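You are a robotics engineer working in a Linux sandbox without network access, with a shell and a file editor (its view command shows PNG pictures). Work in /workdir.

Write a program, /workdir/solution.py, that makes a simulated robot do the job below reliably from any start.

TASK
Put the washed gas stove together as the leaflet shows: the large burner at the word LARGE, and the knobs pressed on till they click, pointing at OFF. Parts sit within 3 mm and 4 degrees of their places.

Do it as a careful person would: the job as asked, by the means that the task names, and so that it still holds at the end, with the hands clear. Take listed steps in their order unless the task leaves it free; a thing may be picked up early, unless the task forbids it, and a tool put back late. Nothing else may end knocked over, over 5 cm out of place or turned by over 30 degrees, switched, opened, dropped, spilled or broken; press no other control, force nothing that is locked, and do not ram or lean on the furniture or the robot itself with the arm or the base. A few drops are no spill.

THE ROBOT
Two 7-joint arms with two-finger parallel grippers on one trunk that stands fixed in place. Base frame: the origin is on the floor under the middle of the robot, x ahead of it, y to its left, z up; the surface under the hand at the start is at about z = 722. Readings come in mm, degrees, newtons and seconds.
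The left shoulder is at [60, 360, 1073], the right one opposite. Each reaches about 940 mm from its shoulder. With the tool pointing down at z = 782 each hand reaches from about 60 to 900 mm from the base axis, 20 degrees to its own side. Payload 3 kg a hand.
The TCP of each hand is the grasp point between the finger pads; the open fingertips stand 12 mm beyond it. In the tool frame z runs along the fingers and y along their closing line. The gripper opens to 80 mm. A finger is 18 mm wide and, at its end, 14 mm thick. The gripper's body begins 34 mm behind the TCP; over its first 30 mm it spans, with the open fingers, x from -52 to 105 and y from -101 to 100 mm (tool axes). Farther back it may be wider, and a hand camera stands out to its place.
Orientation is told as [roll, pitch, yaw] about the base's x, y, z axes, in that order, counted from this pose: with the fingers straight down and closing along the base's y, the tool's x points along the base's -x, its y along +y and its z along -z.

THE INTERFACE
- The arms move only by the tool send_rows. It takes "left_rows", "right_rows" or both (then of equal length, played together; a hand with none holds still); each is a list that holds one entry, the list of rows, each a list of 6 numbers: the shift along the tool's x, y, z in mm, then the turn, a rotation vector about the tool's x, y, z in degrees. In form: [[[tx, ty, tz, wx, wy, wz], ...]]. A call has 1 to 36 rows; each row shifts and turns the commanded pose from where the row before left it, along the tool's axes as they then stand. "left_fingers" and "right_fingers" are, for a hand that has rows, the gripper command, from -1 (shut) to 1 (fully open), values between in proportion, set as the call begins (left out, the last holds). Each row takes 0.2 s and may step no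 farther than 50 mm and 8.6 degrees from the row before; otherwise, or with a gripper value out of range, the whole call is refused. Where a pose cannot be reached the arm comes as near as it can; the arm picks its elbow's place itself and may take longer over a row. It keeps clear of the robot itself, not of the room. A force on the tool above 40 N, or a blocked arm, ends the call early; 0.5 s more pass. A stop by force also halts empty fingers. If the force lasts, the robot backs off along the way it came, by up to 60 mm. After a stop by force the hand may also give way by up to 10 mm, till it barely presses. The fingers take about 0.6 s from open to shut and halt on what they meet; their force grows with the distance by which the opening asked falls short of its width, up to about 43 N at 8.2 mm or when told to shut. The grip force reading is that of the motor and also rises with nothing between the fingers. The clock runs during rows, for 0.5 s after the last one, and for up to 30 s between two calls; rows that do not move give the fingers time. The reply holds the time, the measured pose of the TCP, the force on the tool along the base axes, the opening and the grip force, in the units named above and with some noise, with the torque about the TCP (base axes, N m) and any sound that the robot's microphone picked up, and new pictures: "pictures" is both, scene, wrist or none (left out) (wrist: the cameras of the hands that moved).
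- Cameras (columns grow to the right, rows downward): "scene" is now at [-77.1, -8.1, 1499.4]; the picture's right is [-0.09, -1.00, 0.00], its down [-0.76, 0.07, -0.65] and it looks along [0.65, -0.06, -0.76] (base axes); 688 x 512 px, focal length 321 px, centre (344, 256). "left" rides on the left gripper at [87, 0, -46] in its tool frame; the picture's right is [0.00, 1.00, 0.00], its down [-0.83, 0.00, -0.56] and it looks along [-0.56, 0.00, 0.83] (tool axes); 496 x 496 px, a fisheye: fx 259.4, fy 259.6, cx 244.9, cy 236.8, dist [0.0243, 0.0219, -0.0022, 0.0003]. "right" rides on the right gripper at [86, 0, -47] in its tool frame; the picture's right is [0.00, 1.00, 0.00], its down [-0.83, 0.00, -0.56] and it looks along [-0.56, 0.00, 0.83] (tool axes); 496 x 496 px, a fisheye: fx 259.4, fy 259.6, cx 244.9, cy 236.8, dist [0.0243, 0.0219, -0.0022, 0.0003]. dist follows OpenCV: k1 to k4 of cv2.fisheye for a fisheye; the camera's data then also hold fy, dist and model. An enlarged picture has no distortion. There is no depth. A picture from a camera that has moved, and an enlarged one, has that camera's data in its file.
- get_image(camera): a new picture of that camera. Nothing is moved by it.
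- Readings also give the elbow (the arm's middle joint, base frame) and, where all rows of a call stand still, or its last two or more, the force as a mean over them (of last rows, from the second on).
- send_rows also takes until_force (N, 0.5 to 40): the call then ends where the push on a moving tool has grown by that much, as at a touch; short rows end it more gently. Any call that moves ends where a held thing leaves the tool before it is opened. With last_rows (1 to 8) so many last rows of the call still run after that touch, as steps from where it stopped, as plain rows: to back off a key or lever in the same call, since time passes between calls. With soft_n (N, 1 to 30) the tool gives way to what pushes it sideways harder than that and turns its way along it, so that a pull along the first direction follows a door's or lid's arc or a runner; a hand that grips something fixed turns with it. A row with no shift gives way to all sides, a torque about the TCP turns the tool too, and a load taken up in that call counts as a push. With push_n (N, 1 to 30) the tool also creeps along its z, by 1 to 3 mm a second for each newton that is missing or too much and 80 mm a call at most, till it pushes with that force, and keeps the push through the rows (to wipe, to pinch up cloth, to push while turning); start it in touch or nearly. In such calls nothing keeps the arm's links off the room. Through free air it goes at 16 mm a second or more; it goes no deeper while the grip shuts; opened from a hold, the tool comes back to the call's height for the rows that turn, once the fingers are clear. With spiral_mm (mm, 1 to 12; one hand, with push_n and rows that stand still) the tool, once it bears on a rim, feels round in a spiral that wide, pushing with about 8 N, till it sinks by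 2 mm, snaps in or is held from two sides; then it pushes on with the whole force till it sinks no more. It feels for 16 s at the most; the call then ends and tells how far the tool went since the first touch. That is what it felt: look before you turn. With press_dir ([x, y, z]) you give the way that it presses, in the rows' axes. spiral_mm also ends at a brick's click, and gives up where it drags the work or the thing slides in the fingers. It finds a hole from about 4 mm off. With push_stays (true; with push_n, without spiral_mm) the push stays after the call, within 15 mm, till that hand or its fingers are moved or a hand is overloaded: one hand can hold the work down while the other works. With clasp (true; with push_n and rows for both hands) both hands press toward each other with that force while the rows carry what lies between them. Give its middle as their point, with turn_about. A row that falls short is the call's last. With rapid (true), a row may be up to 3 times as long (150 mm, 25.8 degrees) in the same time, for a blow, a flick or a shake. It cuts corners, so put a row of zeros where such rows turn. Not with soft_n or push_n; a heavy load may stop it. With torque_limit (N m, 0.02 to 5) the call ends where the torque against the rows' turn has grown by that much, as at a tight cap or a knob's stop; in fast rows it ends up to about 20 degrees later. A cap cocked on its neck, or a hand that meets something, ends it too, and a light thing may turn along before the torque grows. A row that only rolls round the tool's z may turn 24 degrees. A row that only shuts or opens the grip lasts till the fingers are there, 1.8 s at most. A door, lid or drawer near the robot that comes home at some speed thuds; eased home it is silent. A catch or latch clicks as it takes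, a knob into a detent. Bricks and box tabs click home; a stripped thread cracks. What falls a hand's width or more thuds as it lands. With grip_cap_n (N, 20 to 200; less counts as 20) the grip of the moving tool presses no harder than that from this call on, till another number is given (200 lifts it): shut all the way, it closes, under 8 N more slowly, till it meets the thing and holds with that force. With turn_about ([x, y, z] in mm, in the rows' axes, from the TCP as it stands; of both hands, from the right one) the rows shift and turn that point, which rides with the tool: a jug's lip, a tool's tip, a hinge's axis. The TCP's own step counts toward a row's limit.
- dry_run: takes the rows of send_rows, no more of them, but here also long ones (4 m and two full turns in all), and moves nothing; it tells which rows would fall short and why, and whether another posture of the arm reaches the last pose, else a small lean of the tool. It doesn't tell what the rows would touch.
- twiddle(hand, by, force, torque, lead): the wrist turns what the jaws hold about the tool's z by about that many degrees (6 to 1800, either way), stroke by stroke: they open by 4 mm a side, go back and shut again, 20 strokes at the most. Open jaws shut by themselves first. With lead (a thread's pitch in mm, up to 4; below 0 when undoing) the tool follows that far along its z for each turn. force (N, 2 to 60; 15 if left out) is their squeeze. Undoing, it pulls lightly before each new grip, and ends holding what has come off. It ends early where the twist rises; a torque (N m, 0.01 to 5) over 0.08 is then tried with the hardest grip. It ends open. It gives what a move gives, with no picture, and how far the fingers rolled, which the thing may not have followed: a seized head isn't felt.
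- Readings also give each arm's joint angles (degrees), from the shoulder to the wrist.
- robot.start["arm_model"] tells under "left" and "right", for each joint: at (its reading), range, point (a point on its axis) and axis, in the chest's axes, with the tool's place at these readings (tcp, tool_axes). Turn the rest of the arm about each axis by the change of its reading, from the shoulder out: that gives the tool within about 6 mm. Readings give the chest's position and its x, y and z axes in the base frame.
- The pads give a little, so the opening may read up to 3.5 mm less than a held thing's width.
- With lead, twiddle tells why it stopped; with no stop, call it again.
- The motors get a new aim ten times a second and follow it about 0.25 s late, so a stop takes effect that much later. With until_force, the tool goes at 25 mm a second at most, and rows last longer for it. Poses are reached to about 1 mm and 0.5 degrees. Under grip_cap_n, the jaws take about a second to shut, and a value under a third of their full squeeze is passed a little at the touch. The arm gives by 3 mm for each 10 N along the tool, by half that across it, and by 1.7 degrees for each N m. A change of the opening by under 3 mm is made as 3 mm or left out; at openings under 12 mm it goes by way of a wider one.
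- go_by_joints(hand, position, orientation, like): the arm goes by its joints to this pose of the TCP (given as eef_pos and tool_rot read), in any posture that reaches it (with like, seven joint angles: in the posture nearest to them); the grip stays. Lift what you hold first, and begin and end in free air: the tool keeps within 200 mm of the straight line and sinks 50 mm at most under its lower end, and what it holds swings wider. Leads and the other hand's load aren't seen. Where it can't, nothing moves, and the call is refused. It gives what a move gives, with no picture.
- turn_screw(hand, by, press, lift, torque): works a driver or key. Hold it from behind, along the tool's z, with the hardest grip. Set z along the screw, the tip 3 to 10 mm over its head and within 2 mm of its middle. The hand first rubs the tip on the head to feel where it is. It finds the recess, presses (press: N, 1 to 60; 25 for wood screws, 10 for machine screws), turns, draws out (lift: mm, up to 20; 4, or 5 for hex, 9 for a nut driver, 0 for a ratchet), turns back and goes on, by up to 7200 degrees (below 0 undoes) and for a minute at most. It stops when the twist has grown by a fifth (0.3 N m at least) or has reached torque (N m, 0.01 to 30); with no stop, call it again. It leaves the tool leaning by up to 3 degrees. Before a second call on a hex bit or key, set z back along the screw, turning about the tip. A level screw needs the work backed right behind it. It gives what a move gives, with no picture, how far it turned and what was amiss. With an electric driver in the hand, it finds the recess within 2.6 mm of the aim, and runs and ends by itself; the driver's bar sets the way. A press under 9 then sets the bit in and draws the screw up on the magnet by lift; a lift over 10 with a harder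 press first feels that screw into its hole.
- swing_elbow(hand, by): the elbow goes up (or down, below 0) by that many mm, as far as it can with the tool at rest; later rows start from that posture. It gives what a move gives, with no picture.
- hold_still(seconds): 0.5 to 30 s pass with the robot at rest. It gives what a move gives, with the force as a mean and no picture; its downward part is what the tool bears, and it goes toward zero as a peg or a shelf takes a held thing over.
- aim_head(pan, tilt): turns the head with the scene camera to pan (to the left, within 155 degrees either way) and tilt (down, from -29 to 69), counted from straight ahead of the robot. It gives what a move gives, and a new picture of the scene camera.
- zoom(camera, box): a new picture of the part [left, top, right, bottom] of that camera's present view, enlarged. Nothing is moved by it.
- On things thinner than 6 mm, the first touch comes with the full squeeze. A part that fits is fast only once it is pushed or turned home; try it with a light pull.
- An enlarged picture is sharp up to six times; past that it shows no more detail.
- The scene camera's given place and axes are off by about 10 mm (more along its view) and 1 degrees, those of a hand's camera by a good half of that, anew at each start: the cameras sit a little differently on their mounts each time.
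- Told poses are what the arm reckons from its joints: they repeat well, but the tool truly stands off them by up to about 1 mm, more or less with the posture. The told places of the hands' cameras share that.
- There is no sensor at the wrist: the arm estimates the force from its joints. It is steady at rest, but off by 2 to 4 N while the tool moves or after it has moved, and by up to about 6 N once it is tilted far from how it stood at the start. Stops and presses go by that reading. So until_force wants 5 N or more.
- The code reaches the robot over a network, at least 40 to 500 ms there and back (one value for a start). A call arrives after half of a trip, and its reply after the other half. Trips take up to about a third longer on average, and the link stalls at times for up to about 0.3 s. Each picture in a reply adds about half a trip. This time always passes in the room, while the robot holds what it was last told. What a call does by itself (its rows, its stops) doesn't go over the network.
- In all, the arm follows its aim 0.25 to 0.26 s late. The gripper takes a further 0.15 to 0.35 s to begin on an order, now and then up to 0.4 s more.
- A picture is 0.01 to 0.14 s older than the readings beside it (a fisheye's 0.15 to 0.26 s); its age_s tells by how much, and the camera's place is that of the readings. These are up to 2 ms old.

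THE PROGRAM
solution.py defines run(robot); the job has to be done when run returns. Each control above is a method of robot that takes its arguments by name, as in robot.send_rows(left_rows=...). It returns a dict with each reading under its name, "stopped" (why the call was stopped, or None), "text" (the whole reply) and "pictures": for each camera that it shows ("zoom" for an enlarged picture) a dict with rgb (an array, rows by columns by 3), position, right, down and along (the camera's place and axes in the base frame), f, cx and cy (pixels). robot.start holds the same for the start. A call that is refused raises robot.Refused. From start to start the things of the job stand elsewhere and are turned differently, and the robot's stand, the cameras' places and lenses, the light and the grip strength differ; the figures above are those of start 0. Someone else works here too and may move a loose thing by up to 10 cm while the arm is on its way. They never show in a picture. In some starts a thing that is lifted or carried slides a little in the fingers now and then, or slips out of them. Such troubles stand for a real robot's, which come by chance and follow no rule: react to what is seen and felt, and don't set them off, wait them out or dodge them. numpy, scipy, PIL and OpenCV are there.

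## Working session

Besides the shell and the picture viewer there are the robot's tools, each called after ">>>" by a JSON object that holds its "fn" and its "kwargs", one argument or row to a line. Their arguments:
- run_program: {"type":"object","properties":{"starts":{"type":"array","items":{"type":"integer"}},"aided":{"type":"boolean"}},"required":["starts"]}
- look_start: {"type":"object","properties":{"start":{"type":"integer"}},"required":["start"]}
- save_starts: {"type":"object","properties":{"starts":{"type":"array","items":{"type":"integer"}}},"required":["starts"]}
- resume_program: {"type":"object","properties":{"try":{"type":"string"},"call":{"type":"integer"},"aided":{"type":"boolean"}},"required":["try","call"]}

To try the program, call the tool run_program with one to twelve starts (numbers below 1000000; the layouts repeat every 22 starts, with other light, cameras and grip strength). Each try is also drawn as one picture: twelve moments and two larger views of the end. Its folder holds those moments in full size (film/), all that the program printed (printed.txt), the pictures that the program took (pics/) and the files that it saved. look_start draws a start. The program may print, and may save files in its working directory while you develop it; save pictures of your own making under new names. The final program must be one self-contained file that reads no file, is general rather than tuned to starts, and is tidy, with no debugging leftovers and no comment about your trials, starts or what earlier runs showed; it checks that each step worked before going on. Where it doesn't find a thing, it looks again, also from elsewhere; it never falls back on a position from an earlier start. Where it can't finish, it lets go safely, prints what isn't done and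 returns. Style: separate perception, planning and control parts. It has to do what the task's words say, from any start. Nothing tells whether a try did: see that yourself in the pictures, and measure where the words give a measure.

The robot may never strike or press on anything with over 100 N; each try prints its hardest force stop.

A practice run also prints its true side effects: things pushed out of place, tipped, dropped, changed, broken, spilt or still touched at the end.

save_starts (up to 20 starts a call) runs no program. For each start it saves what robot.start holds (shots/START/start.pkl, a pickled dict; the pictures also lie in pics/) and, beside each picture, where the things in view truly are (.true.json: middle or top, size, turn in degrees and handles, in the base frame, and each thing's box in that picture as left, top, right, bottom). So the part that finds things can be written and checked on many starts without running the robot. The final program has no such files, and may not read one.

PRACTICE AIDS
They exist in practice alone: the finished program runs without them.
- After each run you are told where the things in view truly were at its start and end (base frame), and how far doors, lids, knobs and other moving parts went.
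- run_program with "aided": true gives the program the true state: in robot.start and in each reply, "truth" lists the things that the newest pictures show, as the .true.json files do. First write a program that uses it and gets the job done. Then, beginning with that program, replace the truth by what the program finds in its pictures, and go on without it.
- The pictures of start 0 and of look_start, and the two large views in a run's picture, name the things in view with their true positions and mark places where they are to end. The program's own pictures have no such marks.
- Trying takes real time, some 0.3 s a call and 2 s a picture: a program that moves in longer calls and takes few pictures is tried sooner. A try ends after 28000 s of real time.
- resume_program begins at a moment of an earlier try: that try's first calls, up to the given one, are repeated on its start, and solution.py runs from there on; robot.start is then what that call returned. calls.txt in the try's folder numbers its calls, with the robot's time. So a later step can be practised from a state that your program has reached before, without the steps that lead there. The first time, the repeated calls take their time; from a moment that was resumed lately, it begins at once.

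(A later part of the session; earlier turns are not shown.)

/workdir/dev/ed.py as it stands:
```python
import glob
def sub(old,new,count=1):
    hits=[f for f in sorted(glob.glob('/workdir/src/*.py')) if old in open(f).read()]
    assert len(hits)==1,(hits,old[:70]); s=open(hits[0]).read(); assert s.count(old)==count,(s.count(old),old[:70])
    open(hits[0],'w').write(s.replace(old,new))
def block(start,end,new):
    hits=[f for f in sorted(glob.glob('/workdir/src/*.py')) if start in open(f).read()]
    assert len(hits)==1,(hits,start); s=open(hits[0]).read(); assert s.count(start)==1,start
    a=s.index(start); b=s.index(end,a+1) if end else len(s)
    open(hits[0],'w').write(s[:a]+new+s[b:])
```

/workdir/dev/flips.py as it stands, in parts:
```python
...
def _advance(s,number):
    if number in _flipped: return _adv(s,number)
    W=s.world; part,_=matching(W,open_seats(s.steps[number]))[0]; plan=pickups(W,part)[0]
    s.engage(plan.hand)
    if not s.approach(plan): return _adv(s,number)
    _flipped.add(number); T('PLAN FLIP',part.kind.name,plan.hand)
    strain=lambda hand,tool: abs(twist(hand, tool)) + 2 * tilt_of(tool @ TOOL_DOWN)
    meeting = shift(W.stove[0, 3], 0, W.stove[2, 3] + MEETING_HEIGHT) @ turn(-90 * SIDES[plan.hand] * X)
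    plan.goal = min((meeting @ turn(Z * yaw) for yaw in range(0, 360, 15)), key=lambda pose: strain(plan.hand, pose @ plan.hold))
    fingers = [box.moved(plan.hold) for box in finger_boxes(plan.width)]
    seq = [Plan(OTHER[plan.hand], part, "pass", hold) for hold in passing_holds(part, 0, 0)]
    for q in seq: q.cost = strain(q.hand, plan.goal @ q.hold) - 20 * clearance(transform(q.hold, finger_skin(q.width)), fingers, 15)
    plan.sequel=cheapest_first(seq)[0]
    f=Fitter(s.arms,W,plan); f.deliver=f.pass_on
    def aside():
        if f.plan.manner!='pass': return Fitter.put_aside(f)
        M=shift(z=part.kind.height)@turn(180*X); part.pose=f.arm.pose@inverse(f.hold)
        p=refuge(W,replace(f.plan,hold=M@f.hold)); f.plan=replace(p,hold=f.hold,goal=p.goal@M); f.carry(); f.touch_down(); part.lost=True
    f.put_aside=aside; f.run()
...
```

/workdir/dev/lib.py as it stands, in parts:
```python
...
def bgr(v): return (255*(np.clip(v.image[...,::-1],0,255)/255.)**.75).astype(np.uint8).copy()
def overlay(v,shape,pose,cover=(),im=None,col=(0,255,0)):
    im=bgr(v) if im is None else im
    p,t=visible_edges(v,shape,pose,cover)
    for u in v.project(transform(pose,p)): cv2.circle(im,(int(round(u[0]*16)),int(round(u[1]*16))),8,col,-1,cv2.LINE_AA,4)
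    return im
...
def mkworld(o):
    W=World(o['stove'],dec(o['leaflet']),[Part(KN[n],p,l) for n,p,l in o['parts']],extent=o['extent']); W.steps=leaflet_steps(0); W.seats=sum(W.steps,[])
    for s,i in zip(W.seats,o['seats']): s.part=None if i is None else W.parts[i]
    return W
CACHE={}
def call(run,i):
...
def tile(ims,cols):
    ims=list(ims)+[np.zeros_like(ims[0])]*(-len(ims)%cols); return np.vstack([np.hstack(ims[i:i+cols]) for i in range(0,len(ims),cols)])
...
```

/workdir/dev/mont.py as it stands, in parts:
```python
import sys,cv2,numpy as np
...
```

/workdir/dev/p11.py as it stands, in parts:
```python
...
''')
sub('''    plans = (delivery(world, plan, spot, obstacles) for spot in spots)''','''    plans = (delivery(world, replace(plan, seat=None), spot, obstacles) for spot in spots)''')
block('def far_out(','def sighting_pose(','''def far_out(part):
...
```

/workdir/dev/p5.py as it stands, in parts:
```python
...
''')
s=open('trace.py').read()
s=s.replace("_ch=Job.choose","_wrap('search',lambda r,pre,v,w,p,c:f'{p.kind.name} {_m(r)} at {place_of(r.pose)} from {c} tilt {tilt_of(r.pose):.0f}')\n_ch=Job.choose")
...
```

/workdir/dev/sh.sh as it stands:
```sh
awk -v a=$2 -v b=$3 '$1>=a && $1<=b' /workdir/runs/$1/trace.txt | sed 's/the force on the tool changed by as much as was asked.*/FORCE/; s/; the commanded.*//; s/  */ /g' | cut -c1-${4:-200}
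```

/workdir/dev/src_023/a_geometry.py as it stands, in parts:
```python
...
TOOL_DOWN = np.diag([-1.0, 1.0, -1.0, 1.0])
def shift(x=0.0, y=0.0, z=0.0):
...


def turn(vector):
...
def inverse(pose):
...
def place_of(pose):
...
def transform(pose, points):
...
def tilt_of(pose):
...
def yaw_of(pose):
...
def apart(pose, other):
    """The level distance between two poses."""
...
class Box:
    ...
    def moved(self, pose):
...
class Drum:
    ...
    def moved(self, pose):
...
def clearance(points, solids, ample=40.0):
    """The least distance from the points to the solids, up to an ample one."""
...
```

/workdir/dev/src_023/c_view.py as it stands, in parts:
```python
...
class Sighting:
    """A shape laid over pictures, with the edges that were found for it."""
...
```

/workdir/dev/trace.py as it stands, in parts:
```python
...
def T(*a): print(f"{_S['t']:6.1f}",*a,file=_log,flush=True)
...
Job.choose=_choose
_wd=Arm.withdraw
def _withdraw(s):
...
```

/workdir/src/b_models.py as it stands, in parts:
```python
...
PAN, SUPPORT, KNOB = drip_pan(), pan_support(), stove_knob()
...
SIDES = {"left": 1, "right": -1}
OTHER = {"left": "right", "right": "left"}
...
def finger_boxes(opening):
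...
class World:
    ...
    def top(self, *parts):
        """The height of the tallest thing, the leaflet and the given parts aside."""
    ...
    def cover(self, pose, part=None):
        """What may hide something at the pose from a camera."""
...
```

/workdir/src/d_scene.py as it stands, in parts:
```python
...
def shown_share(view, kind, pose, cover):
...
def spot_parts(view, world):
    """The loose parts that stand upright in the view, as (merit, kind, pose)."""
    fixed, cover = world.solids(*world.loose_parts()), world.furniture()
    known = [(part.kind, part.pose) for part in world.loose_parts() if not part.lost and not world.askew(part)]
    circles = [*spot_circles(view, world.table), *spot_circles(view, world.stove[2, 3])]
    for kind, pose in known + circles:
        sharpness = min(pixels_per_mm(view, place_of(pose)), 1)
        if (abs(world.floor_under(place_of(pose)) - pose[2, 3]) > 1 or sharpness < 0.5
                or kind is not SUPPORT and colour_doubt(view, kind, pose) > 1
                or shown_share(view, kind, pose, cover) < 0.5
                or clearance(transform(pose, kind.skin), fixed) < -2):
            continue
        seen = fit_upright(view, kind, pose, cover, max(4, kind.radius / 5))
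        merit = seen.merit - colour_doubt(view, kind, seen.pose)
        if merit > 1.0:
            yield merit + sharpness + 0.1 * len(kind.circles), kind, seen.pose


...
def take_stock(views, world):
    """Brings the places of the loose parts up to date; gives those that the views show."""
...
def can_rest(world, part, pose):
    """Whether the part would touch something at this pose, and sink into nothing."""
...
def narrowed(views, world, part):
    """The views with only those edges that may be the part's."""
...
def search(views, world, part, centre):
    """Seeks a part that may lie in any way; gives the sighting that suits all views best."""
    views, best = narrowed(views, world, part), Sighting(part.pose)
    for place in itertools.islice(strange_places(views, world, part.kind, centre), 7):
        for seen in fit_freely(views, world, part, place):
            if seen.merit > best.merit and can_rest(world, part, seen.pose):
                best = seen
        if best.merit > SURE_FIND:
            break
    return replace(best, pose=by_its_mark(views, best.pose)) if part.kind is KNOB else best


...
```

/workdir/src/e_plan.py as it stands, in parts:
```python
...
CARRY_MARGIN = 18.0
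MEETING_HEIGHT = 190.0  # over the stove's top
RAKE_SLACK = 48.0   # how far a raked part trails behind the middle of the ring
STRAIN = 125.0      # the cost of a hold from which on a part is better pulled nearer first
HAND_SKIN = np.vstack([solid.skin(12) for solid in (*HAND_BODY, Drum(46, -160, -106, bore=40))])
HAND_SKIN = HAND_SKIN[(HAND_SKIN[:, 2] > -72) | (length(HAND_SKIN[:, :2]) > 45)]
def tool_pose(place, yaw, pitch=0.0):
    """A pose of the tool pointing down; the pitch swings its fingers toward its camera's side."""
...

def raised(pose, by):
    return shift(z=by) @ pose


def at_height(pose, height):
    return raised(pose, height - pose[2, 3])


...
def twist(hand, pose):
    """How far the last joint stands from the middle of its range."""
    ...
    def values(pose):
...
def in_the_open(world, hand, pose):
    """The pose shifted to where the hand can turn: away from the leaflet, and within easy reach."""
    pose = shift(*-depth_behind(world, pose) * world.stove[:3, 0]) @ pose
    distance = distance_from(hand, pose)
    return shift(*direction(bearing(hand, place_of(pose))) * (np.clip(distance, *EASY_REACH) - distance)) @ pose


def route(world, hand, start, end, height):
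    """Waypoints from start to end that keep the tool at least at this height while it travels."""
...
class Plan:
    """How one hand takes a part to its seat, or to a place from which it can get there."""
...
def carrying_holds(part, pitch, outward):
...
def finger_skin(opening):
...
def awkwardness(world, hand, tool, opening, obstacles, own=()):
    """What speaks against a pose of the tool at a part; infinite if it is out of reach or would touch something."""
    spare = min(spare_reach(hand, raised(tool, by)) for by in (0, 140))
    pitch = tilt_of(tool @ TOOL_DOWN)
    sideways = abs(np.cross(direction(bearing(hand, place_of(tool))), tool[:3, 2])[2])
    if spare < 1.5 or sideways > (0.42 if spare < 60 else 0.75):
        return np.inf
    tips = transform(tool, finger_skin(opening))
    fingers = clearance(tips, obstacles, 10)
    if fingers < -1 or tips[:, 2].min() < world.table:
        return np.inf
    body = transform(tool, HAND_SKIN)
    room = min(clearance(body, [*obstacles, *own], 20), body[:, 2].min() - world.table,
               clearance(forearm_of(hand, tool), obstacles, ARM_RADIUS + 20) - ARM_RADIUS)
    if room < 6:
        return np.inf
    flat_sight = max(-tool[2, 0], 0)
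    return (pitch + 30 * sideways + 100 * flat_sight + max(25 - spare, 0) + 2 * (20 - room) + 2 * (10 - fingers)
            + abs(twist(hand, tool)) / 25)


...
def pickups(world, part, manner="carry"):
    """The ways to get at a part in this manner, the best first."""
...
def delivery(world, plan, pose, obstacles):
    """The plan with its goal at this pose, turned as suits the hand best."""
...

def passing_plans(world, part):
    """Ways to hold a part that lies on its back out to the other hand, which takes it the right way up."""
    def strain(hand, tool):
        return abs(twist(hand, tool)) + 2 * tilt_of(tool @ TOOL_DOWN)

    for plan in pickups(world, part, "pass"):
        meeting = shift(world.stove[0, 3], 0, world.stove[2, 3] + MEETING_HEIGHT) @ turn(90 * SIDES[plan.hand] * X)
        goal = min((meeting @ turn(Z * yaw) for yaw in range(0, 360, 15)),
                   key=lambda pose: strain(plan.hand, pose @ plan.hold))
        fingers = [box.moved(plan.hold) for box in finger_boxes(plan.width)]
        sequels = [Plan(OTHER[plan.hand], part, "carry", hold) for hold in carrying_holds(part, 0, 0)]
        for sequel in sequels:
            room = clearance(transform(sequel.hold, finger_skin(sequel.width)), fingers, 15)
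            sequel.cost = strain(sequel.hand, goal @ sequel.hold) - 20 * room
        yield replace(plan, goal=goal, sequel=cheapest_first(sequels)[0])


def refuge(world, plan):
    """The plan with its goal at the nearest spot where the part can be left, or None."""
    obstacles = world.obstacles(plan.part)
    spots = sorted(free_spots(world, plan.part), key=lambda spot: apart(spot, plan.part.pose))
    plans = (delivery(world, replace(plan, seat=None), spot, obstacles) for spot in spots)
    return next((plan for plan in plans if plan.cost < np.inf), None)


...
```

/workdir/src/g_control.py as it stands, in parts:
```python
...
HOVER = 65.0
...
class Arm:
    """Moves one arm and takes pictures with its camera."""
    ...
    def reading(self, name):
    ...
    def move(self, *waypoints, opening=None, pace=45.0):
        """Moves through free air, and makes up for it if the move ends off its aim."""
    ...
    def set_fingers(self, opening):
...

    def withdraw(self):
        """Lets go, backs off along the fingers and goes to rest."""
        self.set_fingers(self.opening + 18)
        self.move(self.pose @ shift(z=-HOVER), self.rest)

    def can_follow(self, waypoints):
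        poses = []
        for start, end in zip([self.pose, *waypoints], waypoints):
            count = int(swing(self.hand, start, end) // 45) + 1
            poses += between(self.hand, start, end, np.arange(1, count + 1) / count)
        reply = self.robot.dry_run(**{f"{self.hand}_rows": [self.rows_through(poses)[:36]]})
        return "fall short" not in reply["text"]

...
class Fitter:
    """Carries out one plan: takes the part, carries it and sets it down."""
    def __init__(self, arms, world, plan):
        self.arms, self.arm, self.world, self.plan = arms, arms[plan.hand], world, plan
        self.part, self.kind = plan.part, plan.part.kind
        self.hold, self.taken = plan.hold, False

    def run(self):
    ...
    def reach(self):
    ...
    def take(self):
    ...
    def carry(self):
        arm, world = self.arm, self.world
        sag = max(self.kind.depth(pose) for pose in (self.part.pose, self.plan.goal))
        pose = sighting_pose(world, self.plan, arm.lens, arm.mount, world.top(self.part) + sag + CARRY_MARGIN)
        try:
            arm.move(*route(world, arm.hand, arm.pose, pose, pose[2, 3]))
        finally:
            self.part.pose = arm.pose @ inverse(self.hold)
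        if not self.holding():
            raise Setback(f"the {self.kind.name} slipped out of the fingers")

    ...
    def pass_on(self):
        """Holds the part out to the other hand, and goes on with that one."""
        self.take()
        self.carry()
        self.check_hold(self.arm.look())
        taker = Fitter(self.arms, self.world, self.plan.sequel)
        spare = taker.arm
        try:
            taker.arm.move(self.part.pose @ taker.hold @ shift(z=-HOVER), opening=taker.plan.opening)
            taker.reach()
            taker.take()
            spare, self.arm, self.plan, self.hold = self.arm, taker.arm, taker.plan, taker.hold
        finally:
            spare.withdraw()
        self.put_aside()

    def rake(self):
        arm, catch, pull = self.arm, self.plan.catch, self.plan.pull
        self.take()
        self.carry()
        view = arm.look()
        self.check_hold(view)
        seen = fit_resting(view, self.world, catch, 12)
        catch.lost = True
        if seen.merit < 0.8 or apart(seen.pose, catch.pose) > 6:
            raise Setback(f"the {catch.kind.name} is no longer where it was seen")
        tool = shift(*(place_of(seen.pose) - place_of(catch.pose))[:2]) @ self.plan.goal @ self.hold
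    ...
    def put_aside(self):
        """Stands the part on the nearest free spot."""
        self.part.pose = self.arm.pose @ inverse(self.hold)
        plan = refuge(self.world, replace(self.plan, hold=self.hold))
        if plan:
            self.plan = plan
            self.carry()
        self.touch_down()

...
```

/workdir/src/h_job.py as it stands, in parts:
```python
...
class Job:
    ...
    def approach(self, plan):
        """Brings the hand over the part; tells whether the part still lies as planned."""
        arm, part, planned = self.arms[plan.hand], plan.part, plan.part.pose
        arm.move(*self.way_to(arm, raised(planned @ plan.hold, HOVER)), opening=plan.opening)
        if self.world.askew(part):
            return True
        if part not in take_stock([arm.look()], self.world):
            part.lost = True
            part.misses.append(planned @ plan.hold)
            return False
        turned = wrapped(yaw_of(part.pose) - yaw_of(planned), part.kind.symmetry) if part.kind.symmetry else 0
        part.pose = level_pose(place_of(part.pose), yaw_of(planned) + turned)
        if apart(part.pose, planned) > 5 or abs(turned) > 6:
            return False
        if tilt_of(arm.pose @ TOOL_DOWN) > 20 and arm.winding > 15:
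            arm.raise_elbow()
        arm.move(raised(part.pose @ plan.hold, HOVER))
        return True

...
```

```bash
cd /workdir && sh dev/sh.sh 024_start18 1437 1700 210; sh dev/sh.sh 024_start18 150 200 200
```

```text
1437.2 MEET left [462.8 -0.6 983.8] 37.3 [ 1. 1.2 -1. ] [-16. 15. 39. 140. 106. 72. -67.]
1437.2 MEET right [462.6 -29.1 983.8] 11.4 [3.3 0.9 0.5] [ 6. 11. 13. 143. 106. 80. -155.]
1456.0 >> stopped in row 6 (left hand): FORCE
1456.0 at [402.4, 11.4, 822.2] [0.0, 0.3, -44.8] F [0.9, 0.5, -0.3] o 37.3 [ 16. 20. 26. 138. -21. 25. 16.]
1470.0 #131 search knob 0.60+0.26 at [401.8 11.6 825.5] from [402.5 11.1 792.7] tilt 162
1470.0 PLAN left knob [401.8 11.6 825.5] pitch 162 cost 11 ('pass', array([463.2, 0. , 982.7]))
1507.5 #132 fit_resting knob 0.60+0.23 [-0.4 -3.8 -2.4][ 1. 0.5 -0.2]
1514.4 #133 fit_held 0.63+0.50 [-0.2 0.8 5.6][-0.6 12. -0.3]
1520.1 >> stopped in row 21 (right hand): the force on the tool passed its limit at 51 N (the readings are from after the stop)
1520.1 at [454.5, -115.5, 965.7] [99.3, -15.1, -2.1] F [3.2, 0.6, 0.0] o 29.4 [-38. 22. 42. 145. 90. 84. -87.]
1520.1 SETBACK the right arm was stopped (stopped in row 21 (right hand): the force on the tool passed its limit at 51 N (the readings are from after the stop)
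1520.1 MEET left [462.4 2.9 982.5] 37.6 [ 0.3 0.2 -1.1] [ 10. 5. 18. 140. 101. 59. -143.]
1520.1 MEET right [ 454.5 -115.5 965.7] 29.4 [3.2 0.6 0. ] [-38. 22. 42. 145. 90. 84. -87.]
1522.9 >> stopped in row 4 (right hand): the force on the tool passed its limit at 47 N (the readings are from after the stop)
1522.9 at [453.1, -163.4, 966.1] [99.6, -15.7, -1.5] F [3.9, 0.3, 3.3] o 47.4 [-42. 21. 38. 145. 83. 89. -86.]
1522.9 SETBACK the right arm was stopped (stopped in row 4 (right hand): the force on the tool passed its limit at 47 N (the readings are from after the stop)
1530.2 >> stopped in row 22 (left hand): FORCE
1530.2 at [463.1, 2.9, 883.0] [-1.2, -71.4, -89.0] F [-1.0, -2.1, 3.0] o 37.6 [ 11. 20. 17. 136. 105. 58. -157.]
1535.7 >> left hand out of reach, approached as far as the arm can: row 8 (row 8: joint 4 at its end (1 is at the shoulder); short by 10.0 mm and 1.0 degrees)
1536.7 >> left hand out of reach, approached as far as the arm can: row 1 (row 1: joint 4 at its end (1 is at the shoulder); short by 11.0 mm and 2.0 degrees)
1536.7 SETBACK the left arm fell short of its aim
1537.6 >> left hand out of reach, approached as far as the arm can: row 1 (row 1: joint 4 at its end (1 is at the shoulder); short by 11.0 mm and 2.0 degrees)
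1538.4 >> left hand out of reach, approached as far as the arm can: row 1 (row 1: joint 4 at its end (1 is at the shoulder); short by 11.0 mm and 2.0 degrees)
1538.4 SETBACK the left arm fell short of its aim
1539.3 >> left hand out of reach, approached as far as the arm can: row 1 (row 1: joint 4 at its end (1 is at the shoulder); short by 8.0 mm and 1.0 degrees)
1540.2 >> left hand out of reach, approached as far as the arm can: row 1 (row 1: joint 4 at its end (1 is at the shoulder); short by 8.0 mm and 1.0 degrees)
1540.2 SETBACK the left arm fell short of its aim
1541.0 >> left hand out of reach, approached as far as the arm can: row 1 (row 1: joint 4 at its end (1 is at the shoulder); short by 8.0 mm and 1.0 degrees)
1541.9 >> left hand out of reach, approached as far as the arm can: row 1 (row 1: joint 4 at its end (1 is at the shoulder); short by 7.0 mm and 1.0 degrees)
1541.9 SETBACK the left arm fell short of its aim
1551.6 #134 fit_resting knob 0.87+0.50 [-0.4 0.1 0.1][-0.5 -0.2 -1.2]
1557.5 UNWIND right 72.9 2.7 None
1560.4 #135 fit_resting pan support 0.59+0.45 [-1.4 -0.8 -0.2][-0.2 0.2 0.3]
1563.0 #136 fit_resting pan support 0.77+0.56 [-0.2 0.2 -0.4][-0.2 0. -0.3]
1565.7 #137 fit_resting pan support 0.71+0.54 [ 0.3 -0.6 -0.1][-0.1 0.2 0.4]
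1569.2 #138 fit_resting small burner cap 0.75+0.81 [ 2.1 -1.8 0.4][ 0.7 -0.2 -0. ]
1571.9 #139 fit_resting small burner cap 0.71+0.68 [-1.4 0.4 -0.1][-0.1 -0.4 -0. ]
1574.5 #140 fit_resting large burner cap 0.82+0.56 [ 0.1 0.4 -0.2][ 0. -0.2 -0. ]
1583.9 #141 search knob 0.72+0.23 at [481.5 -3. 816. ] from [463.2 -4.7 792.7] tilt 102
1583.9 PLAN right knob [ 509.4 -612.7 720.7] pitch 0 cost 11 right spindle
1621.0 #142 take_stock 1 seen; lost [] moved []
1627.3 #143 fit_resting knob 0.99+0.68 [ 0.4 0.4 -0.6][0. 0.4 0.4]
1634.1 #144 fit_held 0.96+0.70 [-0.6 0.4 0. ][ 0. -0. -0.2]
1634.1 #145 fit_guide 0.95+0.73 [-0.1 -0.2 -0. ]
1643.2 at [351.6, -84.1, 824.0] [-0.1, -0.2, 0.8] F [-2.0, -4.4, 12.8] o 11.4 [ 40. 8. 3. 156. -2. 17. 44.]
1644.6 at [351.5, -84.1, 824.1] [-0.1, -0.2, 0.8] F [-0.5, -2.0, 8.0] o 11.4 [ 40. 8. 3. 156. -2. 16. 44.]
1648.5 >> heard: snap
1648.5 at [351.4, -84.4, 822.8] [0.0, -0.3, 0.8] F [-4.8, -5.7, 20.6] o 11.4 [ 40. 8. 3. 156. -2. 16. 44.]
1649.8 at [351.4, -84.4, 822.8] [0.0, -0.3, 0.8] F [-0.7, -1.3, 4.9] o 11.4 [ 40. 8. 3. 156. -2. 16. 44.]
1654.6 #146 fit_resting knob 0.88+0.59 [-0.6 -0.1 0.1][-0.1 -0.1 0.2]
1654.6 SETBACK no knob is in sight and within reach
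1658.0 #147 fit_resting knob 0.89+0.56 [-0.8 -0.2 0.1][-0.2 -0.5 -0.3]
1660.3 #148 fit_resting knob 0.88+0.49 [-0.5 -0.3 0. ][ 0.7 -0. 1. ]
1663.3 #149 fit_resting pan support 0.60+0.40 [-1.5 -1. 0. ][0. 0.3 0.5]
1666.0 #150 fit_resting pan support 0.78+0.56 [-0. 0.5 -0.3][-0.2 -0. -0.3]
1668.7 #151 fit_resting pan support 0.75+0.53 [ 0.4 -0.4 -0.3][-0.1 0.3 0.3]
1672.2 #152 fit_resting small burner cap 0.84+0.75 [ 1.9 -2.7 0.7][ 1.5 -0.3 -0. ]
1674.8 #153 fit_resting small burner cap 0.76+0.67 [-1.2 0.3 0. ][ 0.2 -0.5 -0. ]
1677.6 #154 fit_resting large burner cap 0.77+0.55 [ 0.1 0.5 -0.3][-0.3 0.3 -0. ]
1687.2 #155 search knob 0.76+0.26 at [482. -3.2 814.5] from [481.5 -3. 792.7] tilt 101
1687.2 SETBACK no knob is in sight and within reach
 151.1 PLAN FLIP drip pan left
 154.8 >> stopped in row 14 (left hand): FORCE
 154.8 at [801.6, 408.2, 742.4] [0.0, 0.0, -41.4] F [0.4, -0.9, 1.0] o 71.0 [ -0. 62. -5. 71. 6. 47. -48.]
 154.8 SETBACK the hand met something on its way to the drip pan
 173.9 #2 search drip pan 0.74+0.68 at [871.2 367.3 719.9] from [801.6 407.3 720.7] tilt 0
 173.9 PLAN left drip pan [588.4 374.1 720.7] pitch 0 cost 11 left burner
 188.2 #3 take_stock 4 seen; lost [] moved []
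 194.8 #4 fit_resting drip pan 0.93+0.72 [-0.1 0. 0.2][ 0.2 -0. 0. ]
```

```bash
cd /workdir && sh dev/sh.sh 024_start16 140 600 170 | head -40;  grep -h -B2 -A1 "held thing left" runs/024_start1[28]/trace.txt | grep -v SETB | sed 's/; the commanded.*//; s/  */ /g' | cut -c1-150
```

```text
 147.2 #3 fit_held 0.88+0.60 [-0.1 -0.6 -0.7][-0.5 -0.1 0. ]
 151.3 >> right hand out of reach, approached as far as the arm can: row 10 (row 10: joint 4 at its end (1 is at the shoulder); short by 32.0 mm and 7.0 degrees)
 152.1 >> right hand out of reach, approached as far as the arm can: row 1 (row 1: joint 4 at its end (1 is at the shoulder); short by 8.0 mm and 2.0 degrees)
 152.1 SETBACK the right arm fell short of its aim
 152.1 MEET left [493.9 16.6 973.1] 52.8 [-1.3 0. -2.5] [ -17. 20. 37. 136. 102. 71. -154.]
 152.1 MEET right [ 348.9 -522.5 1025. ] 73.9 [-0.7 -2.4 0.2] [ -90. -95. 59. 174. 90. 87. -144.]
 170.2 >> stopped in row 36 (left hand): FORCE
 170.2 at [464.9, 434.3, 741.4] [-0.2, 0.1, -42.5] F [-0.4, -0.5, 0.0] o 52.8 [-33. 27. 14. 147. -43. 9. -20.]
 182.1 #4 search drip pan 0.66+0.37 at [742.7 153. 757.3] from [465.4 434.5 711.5] tilt 30
 215.2 #5 search drip pan 0.21+0.09 at [666.6 83.1 820.7] from [742.7 153. 711.5] tilt 76
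 241.7 #6 take_stock 10 seen; lost ['drip pan'] moved []
 258.1 #7 take_stock 10 seen; lost ['drip pan'] moved []
 272.4 UNWIND right 57.5 0.5 None
 283.5 #8 take_stock 12 seen; lost ['drip pan'] moved []
 294.3 UNWIND right 54.2 22.2 None
 309.6 #9 search drip pan 0.75+0.31 at [700.1 247.8 780.6] from [402.7 515.6 711.5] tilt 150
 330.6 UNWIND left 38.2 -0.3 None
 345.1 #10 search drip pan 0.29+0.10 at [749.2 -41.3 741.3] from [700.1 247.8 711.5] tilt 0
 381.0 #11 search drip pan 0.61+0.23 at [858.2 862.5 761.6] from [679.7 556.7 711.5] tilt 144
 417.5 #12 search drip pan 0.54+0.27 at [ 607.5 1105.4 742.7] from [858.2 862.5 711.5] tilt 26
 448.6 #13 search drip pan 0.13+0.04 at [618.6 912.4 780.4] from [ 607.5 1105.4 711.5] tilt 65
 480.0 #14 search drip pan 0.45+0.12 at [823.9 -96.7 801.6] from [473.1 40.8 783.5] tilt 107
 513.4 #15 search drip pan 0.31+0.01 at [702. -54.4 826.5] from [750.1 81.9 711.5] tilt 148
 539.3 #16 search drip pan 0.86+0.45 at [785.9 -70.5 751.1] from [ 543.6 -434. 711.5] tilt 26
 568.7 stove [492.9 43.7 783.5] 8.44
 555.4 #29 fit_resting large burner base 0.56+0.52 [-0.1 0.4 0.4][ 0.4 0.4 -0. ]
 561.8 >> heard: thud
 561.8 >> stopped in row 16 (left hand): the held thing left the tool
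 561.8 at [527.6, 360.4, 879.5] [-0.2, -17.8, 179.9] F [-1.7, 0.4, 0.7] o 57.4 [ 18. 14. -18. 130. 5. 55. -184.]
 578.1 #30 fit_resting drip pan 0.81+0.74 [-0. -0.1 -0.9][ 0.2 -0.4 0. ]
--
 848.3 #51 take_stock 4 seen; lost [] moved []
 855.3 #52 fit_resting small burner base 0.80+0.69 [-0.3 -0.2 -0.2][-0. 0.1 -0. ]
 859.9 >> stopped in row 5 (left hand): the held thing left the tool
 859.9 at [732.8, -20.9, 879.4] [0.1, 0.1, -149.7] F [0.0, -0.1, 1.1] o 0.0 [ 26. 55. 5. 63. -5. 63. -118.]
 875.6 #53 fit_resting small burner base 0.71+0.70 [-0.7 -1. -1.1][-0.1 0.3 -0. ]
--
1221.8 #78 take_stock 2 seen; lost [] moved []
1228.4 #79 fit_resting large flame ring 0.88+0.64 [-0.3 -0.2 -0.5][ 0.1 -0.1 0. ]
1233.0 >> stopped in row 5 (right hand): the held thing left the tool
1233.0 at [739.1, -155.4, 875.0] [0.1, 0.0, -163.5] F [-1.1, 2.3, -0.7] o 0.0 [ 32. 43. -20. 87. 16. 53. -189.]
1243.8 #80 fit_resting small flame ring 0.75+0.72 [ 0.1 0.9 -0. ][-0.2 -0.4 -0. ]
--
1893.4 #140 take_stock 1 seen; lost [] moved []
1900.3 #141 fit_resting pan support 0.86+0.68 [-0.2 0.3 -0.6][-0.3 -0. 0. ]
1904.2 >> stopped in row 4 (left hand): the held thing left the tool
1904.2 at [468.9, 275.6, 904.0] [0.1, 0.2, -59.5] F [0.1, 0.9, 0.6] o 0.0 [ 37. -5. -26. 153. -4. 32. -44.]
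1916.7 #142 fit_resting pan support 0.68+0.55 [ 0.2 1.1 -0.1][-0.2 -0.2 0.4]
--
 783.9 #51 take_stock 2 seen; lost [] moved []
 789.8 #52 fit_resting small flame ring 0.93+0.61 [ 0. 0.5 -0.4][-0.4 0.1 -0. ]
 793.8 >> stopped in row 4 (right hand): the held thing left the tool
 793.8 at [733.9, -180.1, 847.8] [-0.2, -0.1, 59.7] F [0.7, 0.1, -1.5] o 0.0 [ 36. 45. -25. 90. 23. 50. -58.]
 801.1 #53 fit_resting small burner base 0.72+0.70 [ 0.1 0.3 -0.7][-0.3 -0.1 -0. ]
--
 888.8 #67 take_stock 1 seen; lost [] moved []
 894.7 #68 fit_resting small flame ring 0.92+0.58 [-0.6 0.2 -0.6][-0.1 -0.5 -0. ]
 898.5 >> stopped in row 4 (right hand): the held thing left the tool
 898.5 at [732.4, -179.4, 843.2] [-0.1, 0.3, 164.9] F [1.3, 0.0, -1.8] o 0.0 [ 13. 42. 2. 92. -2. 46. -148.]
 908.5 #69 fit_resting small flame ring 0.80+0.73 [ 1.8 -0.3 0.2][-0.1 0.1 -0. ]
```

```bash
cd /workdir && sh dev/sh.sh 024_start16 0 146 170; cd dev; cat > t.py <<'E'
from lib import *
V,W=call('024_start16',0)
ims=[]
for v in V[:3]:
    im=bgr(v)
    for m,k,p in spot_parts(v,W):
        if k in(PAN,SUPPORT) or apart(p,shift(500,455))<40: print(round(m,2),k.name,place_of(p)); overlay(v,k.shape,p,im=im) if k is not SUPPORT else 0
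    ims.append(im); print()
cv2.imwrite('v.png',tile(ims,3))
E
python t.py
```

```text
 106.0 #0 take_stock 17 seen; lost ['drip pan'] moved []
 130.7 #1 take_stock 1 seen; lost ['drip pan'] moved []
 133.7 PLAN FLIP drip pan left
 137.1 #2 fit_resting drip pan 0.91+0.75 [ 0.2 -0.4 0.1][ 0.1 -0.1 0. ]
2.0 drip pan [500.16 454.51 711.51]
1.89 drip pan [774.65 591.58 711.51]
1.83 small burner cap [502.08 457.41 711.51]

2.3 drip pan [774.83 590.4  711.51]
2.2 small burner base [509.97 461.2  711.51]

2.15 drip pan [499.79 454.03 711.51]
2.49 drip pan [291.5  497.88 711.51]
```

View /workdir/dev/v.png

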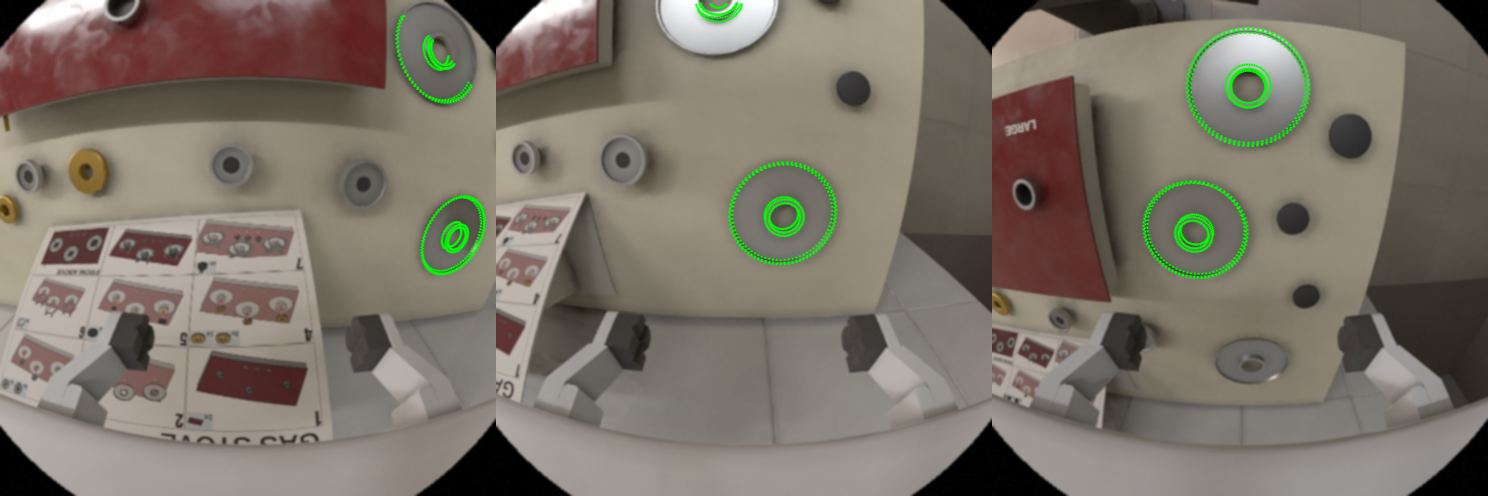

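```bash
cd /workdir/dev && cat > t.py <<'E'
from ed import *
sub('''            yield merit + sharpness + 0.1 * len(kind.circles), kind, seen.pose
''','''            evidence = sharpness + shown_share(view, kind, pose, cover) + 0.1 * len(kind.circles) + kind.radius / 200
            yield merit + evidence, kind, seen.pose
''')
sub('"""The loose parts that stand upright in the view, as (merit, kind, pose)."""','"""The loose parts that stand upright in the view, as (trust, kind, pose)."""')
sub('''    views, best = narrowed(views, world, part), Sighting(part.pose)
''','''    views, best = narrowed(views, world, part), Sighting(shift(*centre))
''')
sub('''            if seen.merit > best.merit and can_rest(world, part, seen.pose):
''','''            shares = sorted(shown_share(view, part.kind, seen.pose, world.cover(seen.pose, part)) for view in views)
            if seen.merit > best.merit and shares[-2] > 0.4 and can_rest(world, part, seen.pose):
''')
sub('''MEETING_HEIGHT = 190.0  # over the stove's top
''','')
block('def passing_plans(','def refuge(','''def passing_plans(world, part):
    """Ways to hold a part that lies on its back out to the other hand, which takes it the right way up."""
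    def strain(hand, tool):
        return abs(twist(hand, tool)) + 2 * pitch_of(tool)

    for plan in pickups(world, part, "pass"):
        meeting = shift(max(world.stove[0, 3], 520)) @ turn(90 * SIDES[plan.hand] * X)
        goal = min((meeting @ turn(Z * yaw) for yaw in range(0, 360, 15)),
                   key=lambda pose: strain(plan.hand, pose @ plan.hold))
        fingers = [box.moved(plan.hold) for box in finger_boxes(plan.width)]
        sequels = [Plan(OTHER[plan.hand], part, "carry", hold) for hold in carrying_holds(part, 0, 0)]
        sequel = min(sequels, key=lambda one: strain(one.hand, goal @ one.hold)
                     - 20 * clearance(transform(one.hold, finger_skin(one.width)), fingers, 15))
        lowest = min(transform(goal @ one.hold, HAND_SKIN)[:, 2].min() for one in (plan, sequel))
        yield replace(plan, goal=raised(goal, world.top(part) + 45 - lowest), sequel=sequel)


''')
sub('''def raised(pose, by):''','''def pitch_of(tool):
    return tilt_of(tool @ TOOL_DOWN)


def raised(pose, by):''')
sub("    pitch = tilt_of(tool @ TOOL_DOWN)\n","")
sub('''    return (pitch + 30 * sideways + 100 * flat_sight + max(25 - spare, 0) + 2 * (20 - room) + 2 * (10 - fingers)
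            + abs(twist(hand, tool)) / 25)''','''    return (pitch_of(tool) + 30 * sideways + 100 * flat_sight + max(25 - spare, 0) + abs(twist(hand, tool)) / 25
            + 2 * (20 - room) + 2 * (10 - fingers))''')
sub("tilt_of(arm.pose @ TOOL_DOWN) > 20","pitch_of(arm.pose) > 20")
sub('''    """The pose shifted to where the hand can turn: away from the leaflet, and within easy reach."""
''','''    """The nearest pose in which the hand can turn: not lying flat, away from the leaflet and within easy reach."""
    if pitch_of(pose) > 60:
        pose = tool_pose(place_of(pose), yaw_of(pose @ TOOL_DOWN))
''')
block('    def withdraw(self):','    def can_follow(','')
sub('''        spare = taker.arm
        try:
            taker.arm.move(self.part.pose @ taker.hold @ shift(z=-HOVER), opening=taker.plan.opening)
            taker.reach()
            taker.take()
            spare, self.arm, self.plan, self.hold = self.arm, taker.arm, taker.plan, taker.hold
        finally:
            spare.withdraw()
        self.put_aside()
''','''        spare = taker.arm
        try:
            taker.take_over()
            spare, self.arm, self.plan, self.hold = self.arm, taker.arm, taker.plan, taker.hold
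        finally:
            spare.set_fingers(spare.opening + 18)
            spare.move(backed_off(spare.pose, HOVER), pace=25)
            self.travel(spare, spare.rest, backed_off(spare.pose, 2 * HOVER))
        self.put_aside()

    def take_over(self):
        tool = self.part.pose @ self.hold
        self.travel(self.arm, backed_off(tool, 3 * HOVER), self.arm.pose)
        self.arm.move(backed_off(tool, HOVER), opening=self.plan.opening, pace=25)
        self.reach()
        self.take()

    def travel(self, arm, end, start):
        arm.move(start, *route(self.world, arm.hand, start, end, self.world.top()))
''')
sub('''def at_height(pose, height):''','''def backed_off(tool, by):
    return tool @ shift(z=-by)


def at_height(pose, height):''')
sub('''        self.hold, self.taken = plan.hold, False
''','''        self.origin, self.hold, self.taken = plan.part.pose, plan.hold, False
''')
sub('''        """Stands the part on the nearest free spot."""
        self.part.pose = self.arm.pose @ inverse(self.hold)
        plan = refuge(self.world, replace(self.plan, hold=self.hold))
        if plan:
            self.plan = plan
            self.carry()
''','''        """Stands the part on the nearest free spot, or else lays it back."""
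        self.part.pose = self.arm.pose @ inverse(self.hold)
        back = replace(self.plan, hold=self.hold, goal=self.origin, seat=None)
        self.plan = refuge(self.world, back) or back
        self.carry()
''')
sub("delivery(world, replace(plan, seat=None), spot, obstacles)","delivery(world, plan, spot, obstacles)")
sub('''    def travel(self, arm, end, start):
        arm.move(start, *route(self.world, arm.hand, start, end, self.world.top()))
''','''    def travel(self, arm, pose):
        arm.move(*route(self.world, arm.hand, arm.pose, pose, pose[2, 3]))
''')
sub('''            spare.move(backed_off(spare.pose, HOVER), pace=25)
            self.travel(spare, spare.rest, backed_off(spare.pose, 2 * HOVER))
''','''            spare.move(backed_off(spare.pose, 3 * HOVER), pace=25)
            self.travel(spare, spare.rest)
''')
sub("backed_off(tool, 3 * HOVER), self.arm.pose)","backed_off(tool, 3 * HOVER))")
sub("            arm.move(*route(world, arm.hand, arm.pose, pose, pose[2, 3]))","            self.travel(arm, pose)")
s=open('trace.py').read()
a=s.index('_wd=Arm.withdraw'); b=s.index('_ji=Job')
s=s[:a]+"""_wd=Fitter.take_over
def _to(s):
    _wd(s)
    for a in s.arms.values(): T('MEET',a.hand,a.reading('eef_pos'),a.opening,a.reading('wrist_force'),np.round(a.reading('joint angles')))
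Fitter.take_over=_to
"""+s[b:]
open('trace.py','w').write(s)
s=open('flips.py').read()
s=s.replace("shift(W.stove[0, 3], 0, W.stove[2, 3] + MEETING_HEIGHT)","shift(max(W.stove[0, 3],520), 0, W.top(part)+150)")
s=s.replace("    if number in _flipped: return","    if number in _flipped or any(p.lost and p.kind is s.steps[number][0].kind for p in s.world.parts): return")
open('flips.py','w').write(s)
E
python t.py; cat > t7.py <<'E'
from lib import *
import os
for d in sorted(glob.glob('/workdir/runs/'+sys.argv[1])):
    run=os.path.basename(d)
    try: V,W=call(run,0)
    except Exception as e: continue
    S=take_stock(V,W)
    last=[c for c in CACHE[run] if c[0]=='fit_resting']
    old=mkworld(last[0][2][1]) if last else W
    odd=[(p.kind.name,place_of(p.pose)) for p in S if not any(q.kind is p.kind and q.pose is not None and apart(q.pose,p.pose)<7 for q in old.parts)]
    print(run,len(S),odd,flush=True)
E
(timeout 570 python t7.py '02[01]_*' > t7a.out &  timeout 570 python t7.py '02[34]_*' > t7b.out; wait); cat t7a.out t7b.out
```

```text
020_start10 18 []
020_start19 18 []
020_start3 18 []
020_start5 18 []
021_start10 18 []
021_start3 18 []
021_start5 18 []
021_start6 18 []
021_start7 18 []
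021_start8 18 []
021_start9 18 []
023_start12 18 []
023_start14 18 []
023_start15 18 []
023_start5 18 []
023_start6 18 []
023_start9 18 []
024_start12 18 []
024_start16 18 [('drip pan', array([499.79, 454.03, 711.51]))]
024_start18 18 [('drip pan', array([801.04, 407.2 , 720.67]))]
```

```bash
cd /workdir && cat src/*.py dev/trace.py dev/flips.py > solution.py
```

```text
(no output)
```

>>> {"fn": "run_program", "kwargs": {
  "starts": [16,20,21],
  "aided": true
}}

```text
start 16: the program crashed; ended at 188 s after 101 calls; force stops 0; side effects: st pan2 is still touched; picture: runs/025_start16/film.png
truly, at the start (base frame, mm): drip pan middle [292.0, 498.0, 718.0], turned 6.0 degrees; large burner base middle [722.0, 366.0, 728.0], turned -24.0 degrees; large flame ring middle [762.0, -22.0, 720.0], turned -49.0 degrees; large burner cap middle [326.0, 641.0, 720.0], turned 73.0 degrees; pan support middle [446.0, -353.0, 742.0], turned -165.0 degrees; drip pan middle [500.0, 455.0, 718.0], turned -83.0 degrees; small burner base middle [729.0, 190.0, 728.0], turned 74.0 degrees; small flame ring middle [777.0, -344.0, 720.0], turned -168.0 degrees; small burner cap middle [583.0, 646.0, 720.0], turned -46.0 degrees; pan support middle [644.0, -344.0, 742.0], turned -65.0 degrees; drip pan middle [775.0, 591.0, 718.0], turned -155.0 degrees; small burner base middle [773.0, -132.0, 728.0], turned -84.0 degrees; small flame ring middle [843.0, -219.0, 720.0], turned -178.0 degrees; small burner cap middle [455.0, 590.0, 720.0], turned 55.0 degrees; pan support middle [914.0, -400.0, 742.0], turned -1.0 degrees; stove knob middle [417.0, -496.0, 726.0], turned 67.0 degrees
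truly, at the end (base frame, mm): drip pan middle [292.0, 498.0, 718.0], turned 6.0 degrees; large burner base middle [722.0, 366.0, 728.0], turned -24.0 degrees; large flame ring middle [762.0, -22.0, 720.0], turned -49.0 degrees; large burner cap middle [326.0, 641.0, 720.0], turned 73.0 degrees; pan support middle [446.0, -353.0, 742.0], turned -165.0 degrees; drip pan middle [500.0, 455.0, 718.0], turned -83.0 degrees; small burner base middle [729.0, 190.0, 728.0], turned 74.0 degrees; small flame ring middle [777.0, -344.0, 720.0], turned -168.0 degrees; small burner cap middle [583.0, 646.0, 720.0], turned -46.0 degrees; pan support middle [644.0, -344.0, 742.0], turned -65.0 degrees; drip pan middle [525.0, 6.0, 1002.0], turned 178.0 degrees; small flame ring middle [843.0, -219.0, 720.0], turned -178.0 degrees; small burner cap middle [455.0, 590.0, 720.0], turned 55.0 degrees; pan support middle [914.0, -400.0, 742.0], turned -1.0 degrees; stove knob middle [417.0, -496.0, 726.0], turned 67.0 degrees; stove knob middle [532.0, -530.0, 726.0], turned -6.0 degrees
Traceback (most recent call last):
  File "solution.py", line 2293, in run
    try: _run(_R(robot))
         ~~~~^^^^^^^^^^^
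  File "solution.py", line 2227, in run
    Job(robot).run()
    ~~~~~~~~~~~~~~^^
  File "solution.py", line 2219, in run
    if not self.attempt(self.advance, numbers[0]) or not self.steps_to_do():
           ~~~~~~~~~~~~^^^^^^^^^^^^^^^^^^^^^^^^^^
  File "solution.py", line 2201, in attempt
    action(*arguments)
    ~~~~~~^^^^^^^^^^^^
  File "solution.py", line 2318, in _advance
    f.put_aside=aside; f.run()
                       ~~~~~^^
  File "solution.py", line 1772, in run
    work[self.plan.manner]()
    ~~~~~~~~~~~~~~~~~~~~~~^^
  File "solution.py", line 1895, in pass_on
    self.put_aside()
    ~~~~~~~~~~~~~~^^
  File "solution.py", line 2317, in aside
    p=refuge(W,replace(f.plan,hold=M@f.hold)); f.plan=replace(p,hold=f.hold,goal=p.goal@M); f.carry(); f.touch_down(); part.lost=True
                                                                                 ^^^^^^
AttributeError: 'NoneType' object has no attribute 'goal'

start 20: the program crashed; ended at 178 s after 100 calls; force stops 0; side effects: st pan0 is still touched; picture: runs/025_start20/film.png
truly, at the start (base frame, mm): drip pan middle [365.0, 480.0, 723.0], turned -174.0 degrees; large burner base middle [803.0, 388.0, 733.0], turned -56.0 degrees; large flame ring middle [808.0, 45.0, 725.0], turned -60.0 degrees; large burner cap middle [645.0, 710.0, 725.0], turned -71.0 degrees; pan support middle [478.0, -335.0, 747.0], turned -78.0 degrees; drip pan middle [589.0, 528.0, 723.0], turned -69.0 degrees; small burner base middle [783.0, 266.0, 733.0], turned 78.0 degrees; small flame ring middle [876.0, -221.0, 725.0], turned -141.0 degrees; small burner cap middle [284.0, 593.0, 725.0], turned 166.0 degrees; pan support middle [668.0, -371.0, 747.0], turned -3.0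 degrees; drip pan middle [814.0, 632.0, 723.0], turned -121.0 degrees; small burner base middle [801.0, 150.0, 733.0], turned -75.0 degrees; small flame ring middle [820.0, -134.0, 725.0], turned -97.0 degrees; small burner cap middle [410.0, 728.0, 725.0], turned 81.0 degrees; pan support middle [905.0, -358.0, 747.0], turned 4.0 degrees; stove knob middle [420.0, -459.0, 731.0], turned -161.0 degrees
truly, at the end (base frame, mm): drip pan middle [542.0, -9.0, 1012.0], turned 156.0 degrees; large burner base middle [803.0, 388.0, 733.0], turned -56.0 degrees; large flame ring middle [808.0, 45.0, 725.0], turned -60.0 degrees; large burner cap middle [645.0, 710.0, 725.0], turned -71.0 degrees; pan support middle [478.0, -335.0, 747.0], turned -78.0 degrees; drip pan middle [589.0, 528.0, 723.0], turned -69.0 degrees; small burner base middle [783.0, 266.0, 733.0], turned 78.0 degrees; small flame ring middle [876.0, -221.0, 725.0], turned -141.0 degrees; small burner cap middle [284.0, 593.0, 725.0], turned 166.0 degrees; pan support middle [668.0, -371.0, 747.0], turned -3.0 degrees; drip pan middle [814.0, 632.0, 723.0], turned -121.0 degrees; small burner base middle [801.0, 150.0, 733.0], turned -75.0 degrees; small burner cap middle [410.0, 728.0, 725.0], turned 81.0 degrees; pan support middle [905.0, -358.0, 747.0], turned 4.0 degrees; stove knob middle [420.0, -459.0, 731.0], turned -161.0 degrees; stove knob middle [454.0, -537.0, 731.0], turned -86.0 degrees
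Traceback (most recent call last):
  File "solution.py", line 2293, in run
    try: _run(_R(robot))
         ~~~~^^^^^^^^^^^
  File "solution.py", line 2227, in run
    Job(robot).run()
    ~~~~~~~~~~~~~~^^
  File "solution.py", line 2219, in run
    if not self.attempt(self.advance, numbers[0]) or not self.steps_to_do():
           ~~~~~~~~~~~~^^^^^^^^^^^^^^^^^^^^^^^^^^
  File "solution.py", line 2201, in attempt
    action(*arguments)
    ~~~~~~^^^^^^^^^^^^
  File "solution.py", line 2318, in _advance
    f.put_aside=aside; f.run()
                       ~~~~~^^
  File "solution.py", line 1772, in run
    work[self.plan.manner]()
    ~~~~~~~~~~~~~~~~~~~~~~^^
  File "solution.py", line 1895, in pass_on
    self.put_aside()
    ~~~~~~~~~~~~~~^^
  File "solution.py", line 2317, in aside
    p=refuge(W,replace(f.plan,hold=M@f.hold)); f.plan=replace(p,hold=f.hold,goal=p.goal@M); f.carry(); f.touch_down(); part.lost=True
                                                                                 ^^^^^^
AttributeError: 'NoneType' object has no attribute 'goal'

start 21: the program crashed; ended at 183 s after 100 calls; force stops 0; side effects: st pan1 is still touched; picture: runs/025_start21/film.png
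truly, at the start (base frame, mm): drip pan middle [397.0, 472.0, 727.0], turned -79.0 degrees; large burner base middle [768.0, 355.0, 736.0], turned -10.0 degrees; large flame ring middle [785.0, 23.0, 728.0], turned -178.0 degrees; large burner cap middle [691.0, 652.0, 728.0], turned -170.0 degrees; pan support middle [455.0, -327.0, 751.0], turned -92.0 degrees; drip pan middle [619.0, 494.0, 727.0], turned -73.0 degrees; small burner base middle [787.0, 213.0, 736.0], turned -46.0 degrees; small flame ring middle [778.0, -60.0, 728.0], turned -78.0 degrees; small burner cap middle [535.0, 645.0, 728.0], turned -32.0 degrees; pan support middle [654.0, -337.0, 751.0], turned -81.0 degrees; drip pan middle [825.0, 518.0, 727.0], turned 81.0 degrees; small burner base middle [760.0, 117.0, 736.0], turned 109.0 degrees; small flame ring middle [808.0, -150.0, 728.0], turned -154.0 degrees; small burner cap middle [364.0, 639.0, 728.0], turned -8.0 degrees; pan support middle [935.0, -331.0, 751.0], turned -7.0 degrees; stove knob middle [511.0, -451.0, 734.0], turned 86.0 degrees
truly, at the end (base frame, mm): drip pan middle [397.0, 472.0, 727.0], turned -79.0 degrees; large burner base middle [768.0, 355.0, 736.0], turned -10.0 degrees; large flame ring middle [785.0, 23.0, 728.0], turned -178.0 degrees; large burner cap middle [691.0, 652.0, 728.0], turned -170.0 degrees; pan support middle [455.0, -327.0, 751.0], turned -92.0 degrees; drip pan middle [530.0, 2.0, 1012.0], turned -176.0 degrees; small burner base middle [787.0, 213.0, 736.0], turned -46.0 degrees; small flame ring middle [778.0, -60.0, 728.0], turned -78.0 degrees; small burner cap middle [535.0, 645.0, 728.0], turned -32.0 degrees; pan support middle [654.0, -337.0, 751.0], turned -81.0 degrees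; drip pan middle [825.0, 518.0, 727.0], turned 81.0 degrees; small burner base middle [760.0, 117.0, 736.0], turned 109.0 degrees; small flame ring middle [808.0, -150.0, 728.0], turned -154.0 degrees; small burner cap middle [364.0, 639.0, 728.0], turned -8.0 degrees; pan support middle [935.0, -331.0, 751.0], turned -7.0 degrees; stove knob middle [511.0, -451.0, 734.0], turned 86.0 degrees
Traceback (most recent call last):
  File "solution.py", line 2293, in run
    try: _run(_R(robot))
         ~~~~^^^^^^^^^^^
  File "solution.py", line 2227, in run
    Job(robot).run()
    ~~~~~~~~~~~~~~^^
  File "solution.py", line 2219, in run
    if not self.attempt(self.advance, numbers[0]) or not self.steps_to_do():
           ~~~~~~~~~~~~^^^^^^^^^^^^^^^^^^^^^^^^^^
  File "solution.py", line 2201, in attempt
    action(*arguments)
    ~~~~~~^^^^^^^^^^^^
  File "solution.py", line 2318, in _advance
    f.put_aside=aside; f.run()
                       ~~~~~^^
  File "solution.py", line 1772, in run
    work[self.plan.manner]()
    ~~~~~~~~~~~~~~~~~~~~~~^^
  File "solution.py", line 1895, in pass_on
    self.put_aside()
    ~~~~~~~~~~~~~~^^
  File "solution.py", line 2317, in aside
    p=refuge(W,replace(f.plan,hold=M@f.hold)); f.plan=replace(p,hold=f.hold,goal=p.goal@M); f.carry(); f.touch_down(); part.lost=True
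                                                                                 ^^^^^^
AttributeError: 'NoneType' object has no attribute 'goal'
```

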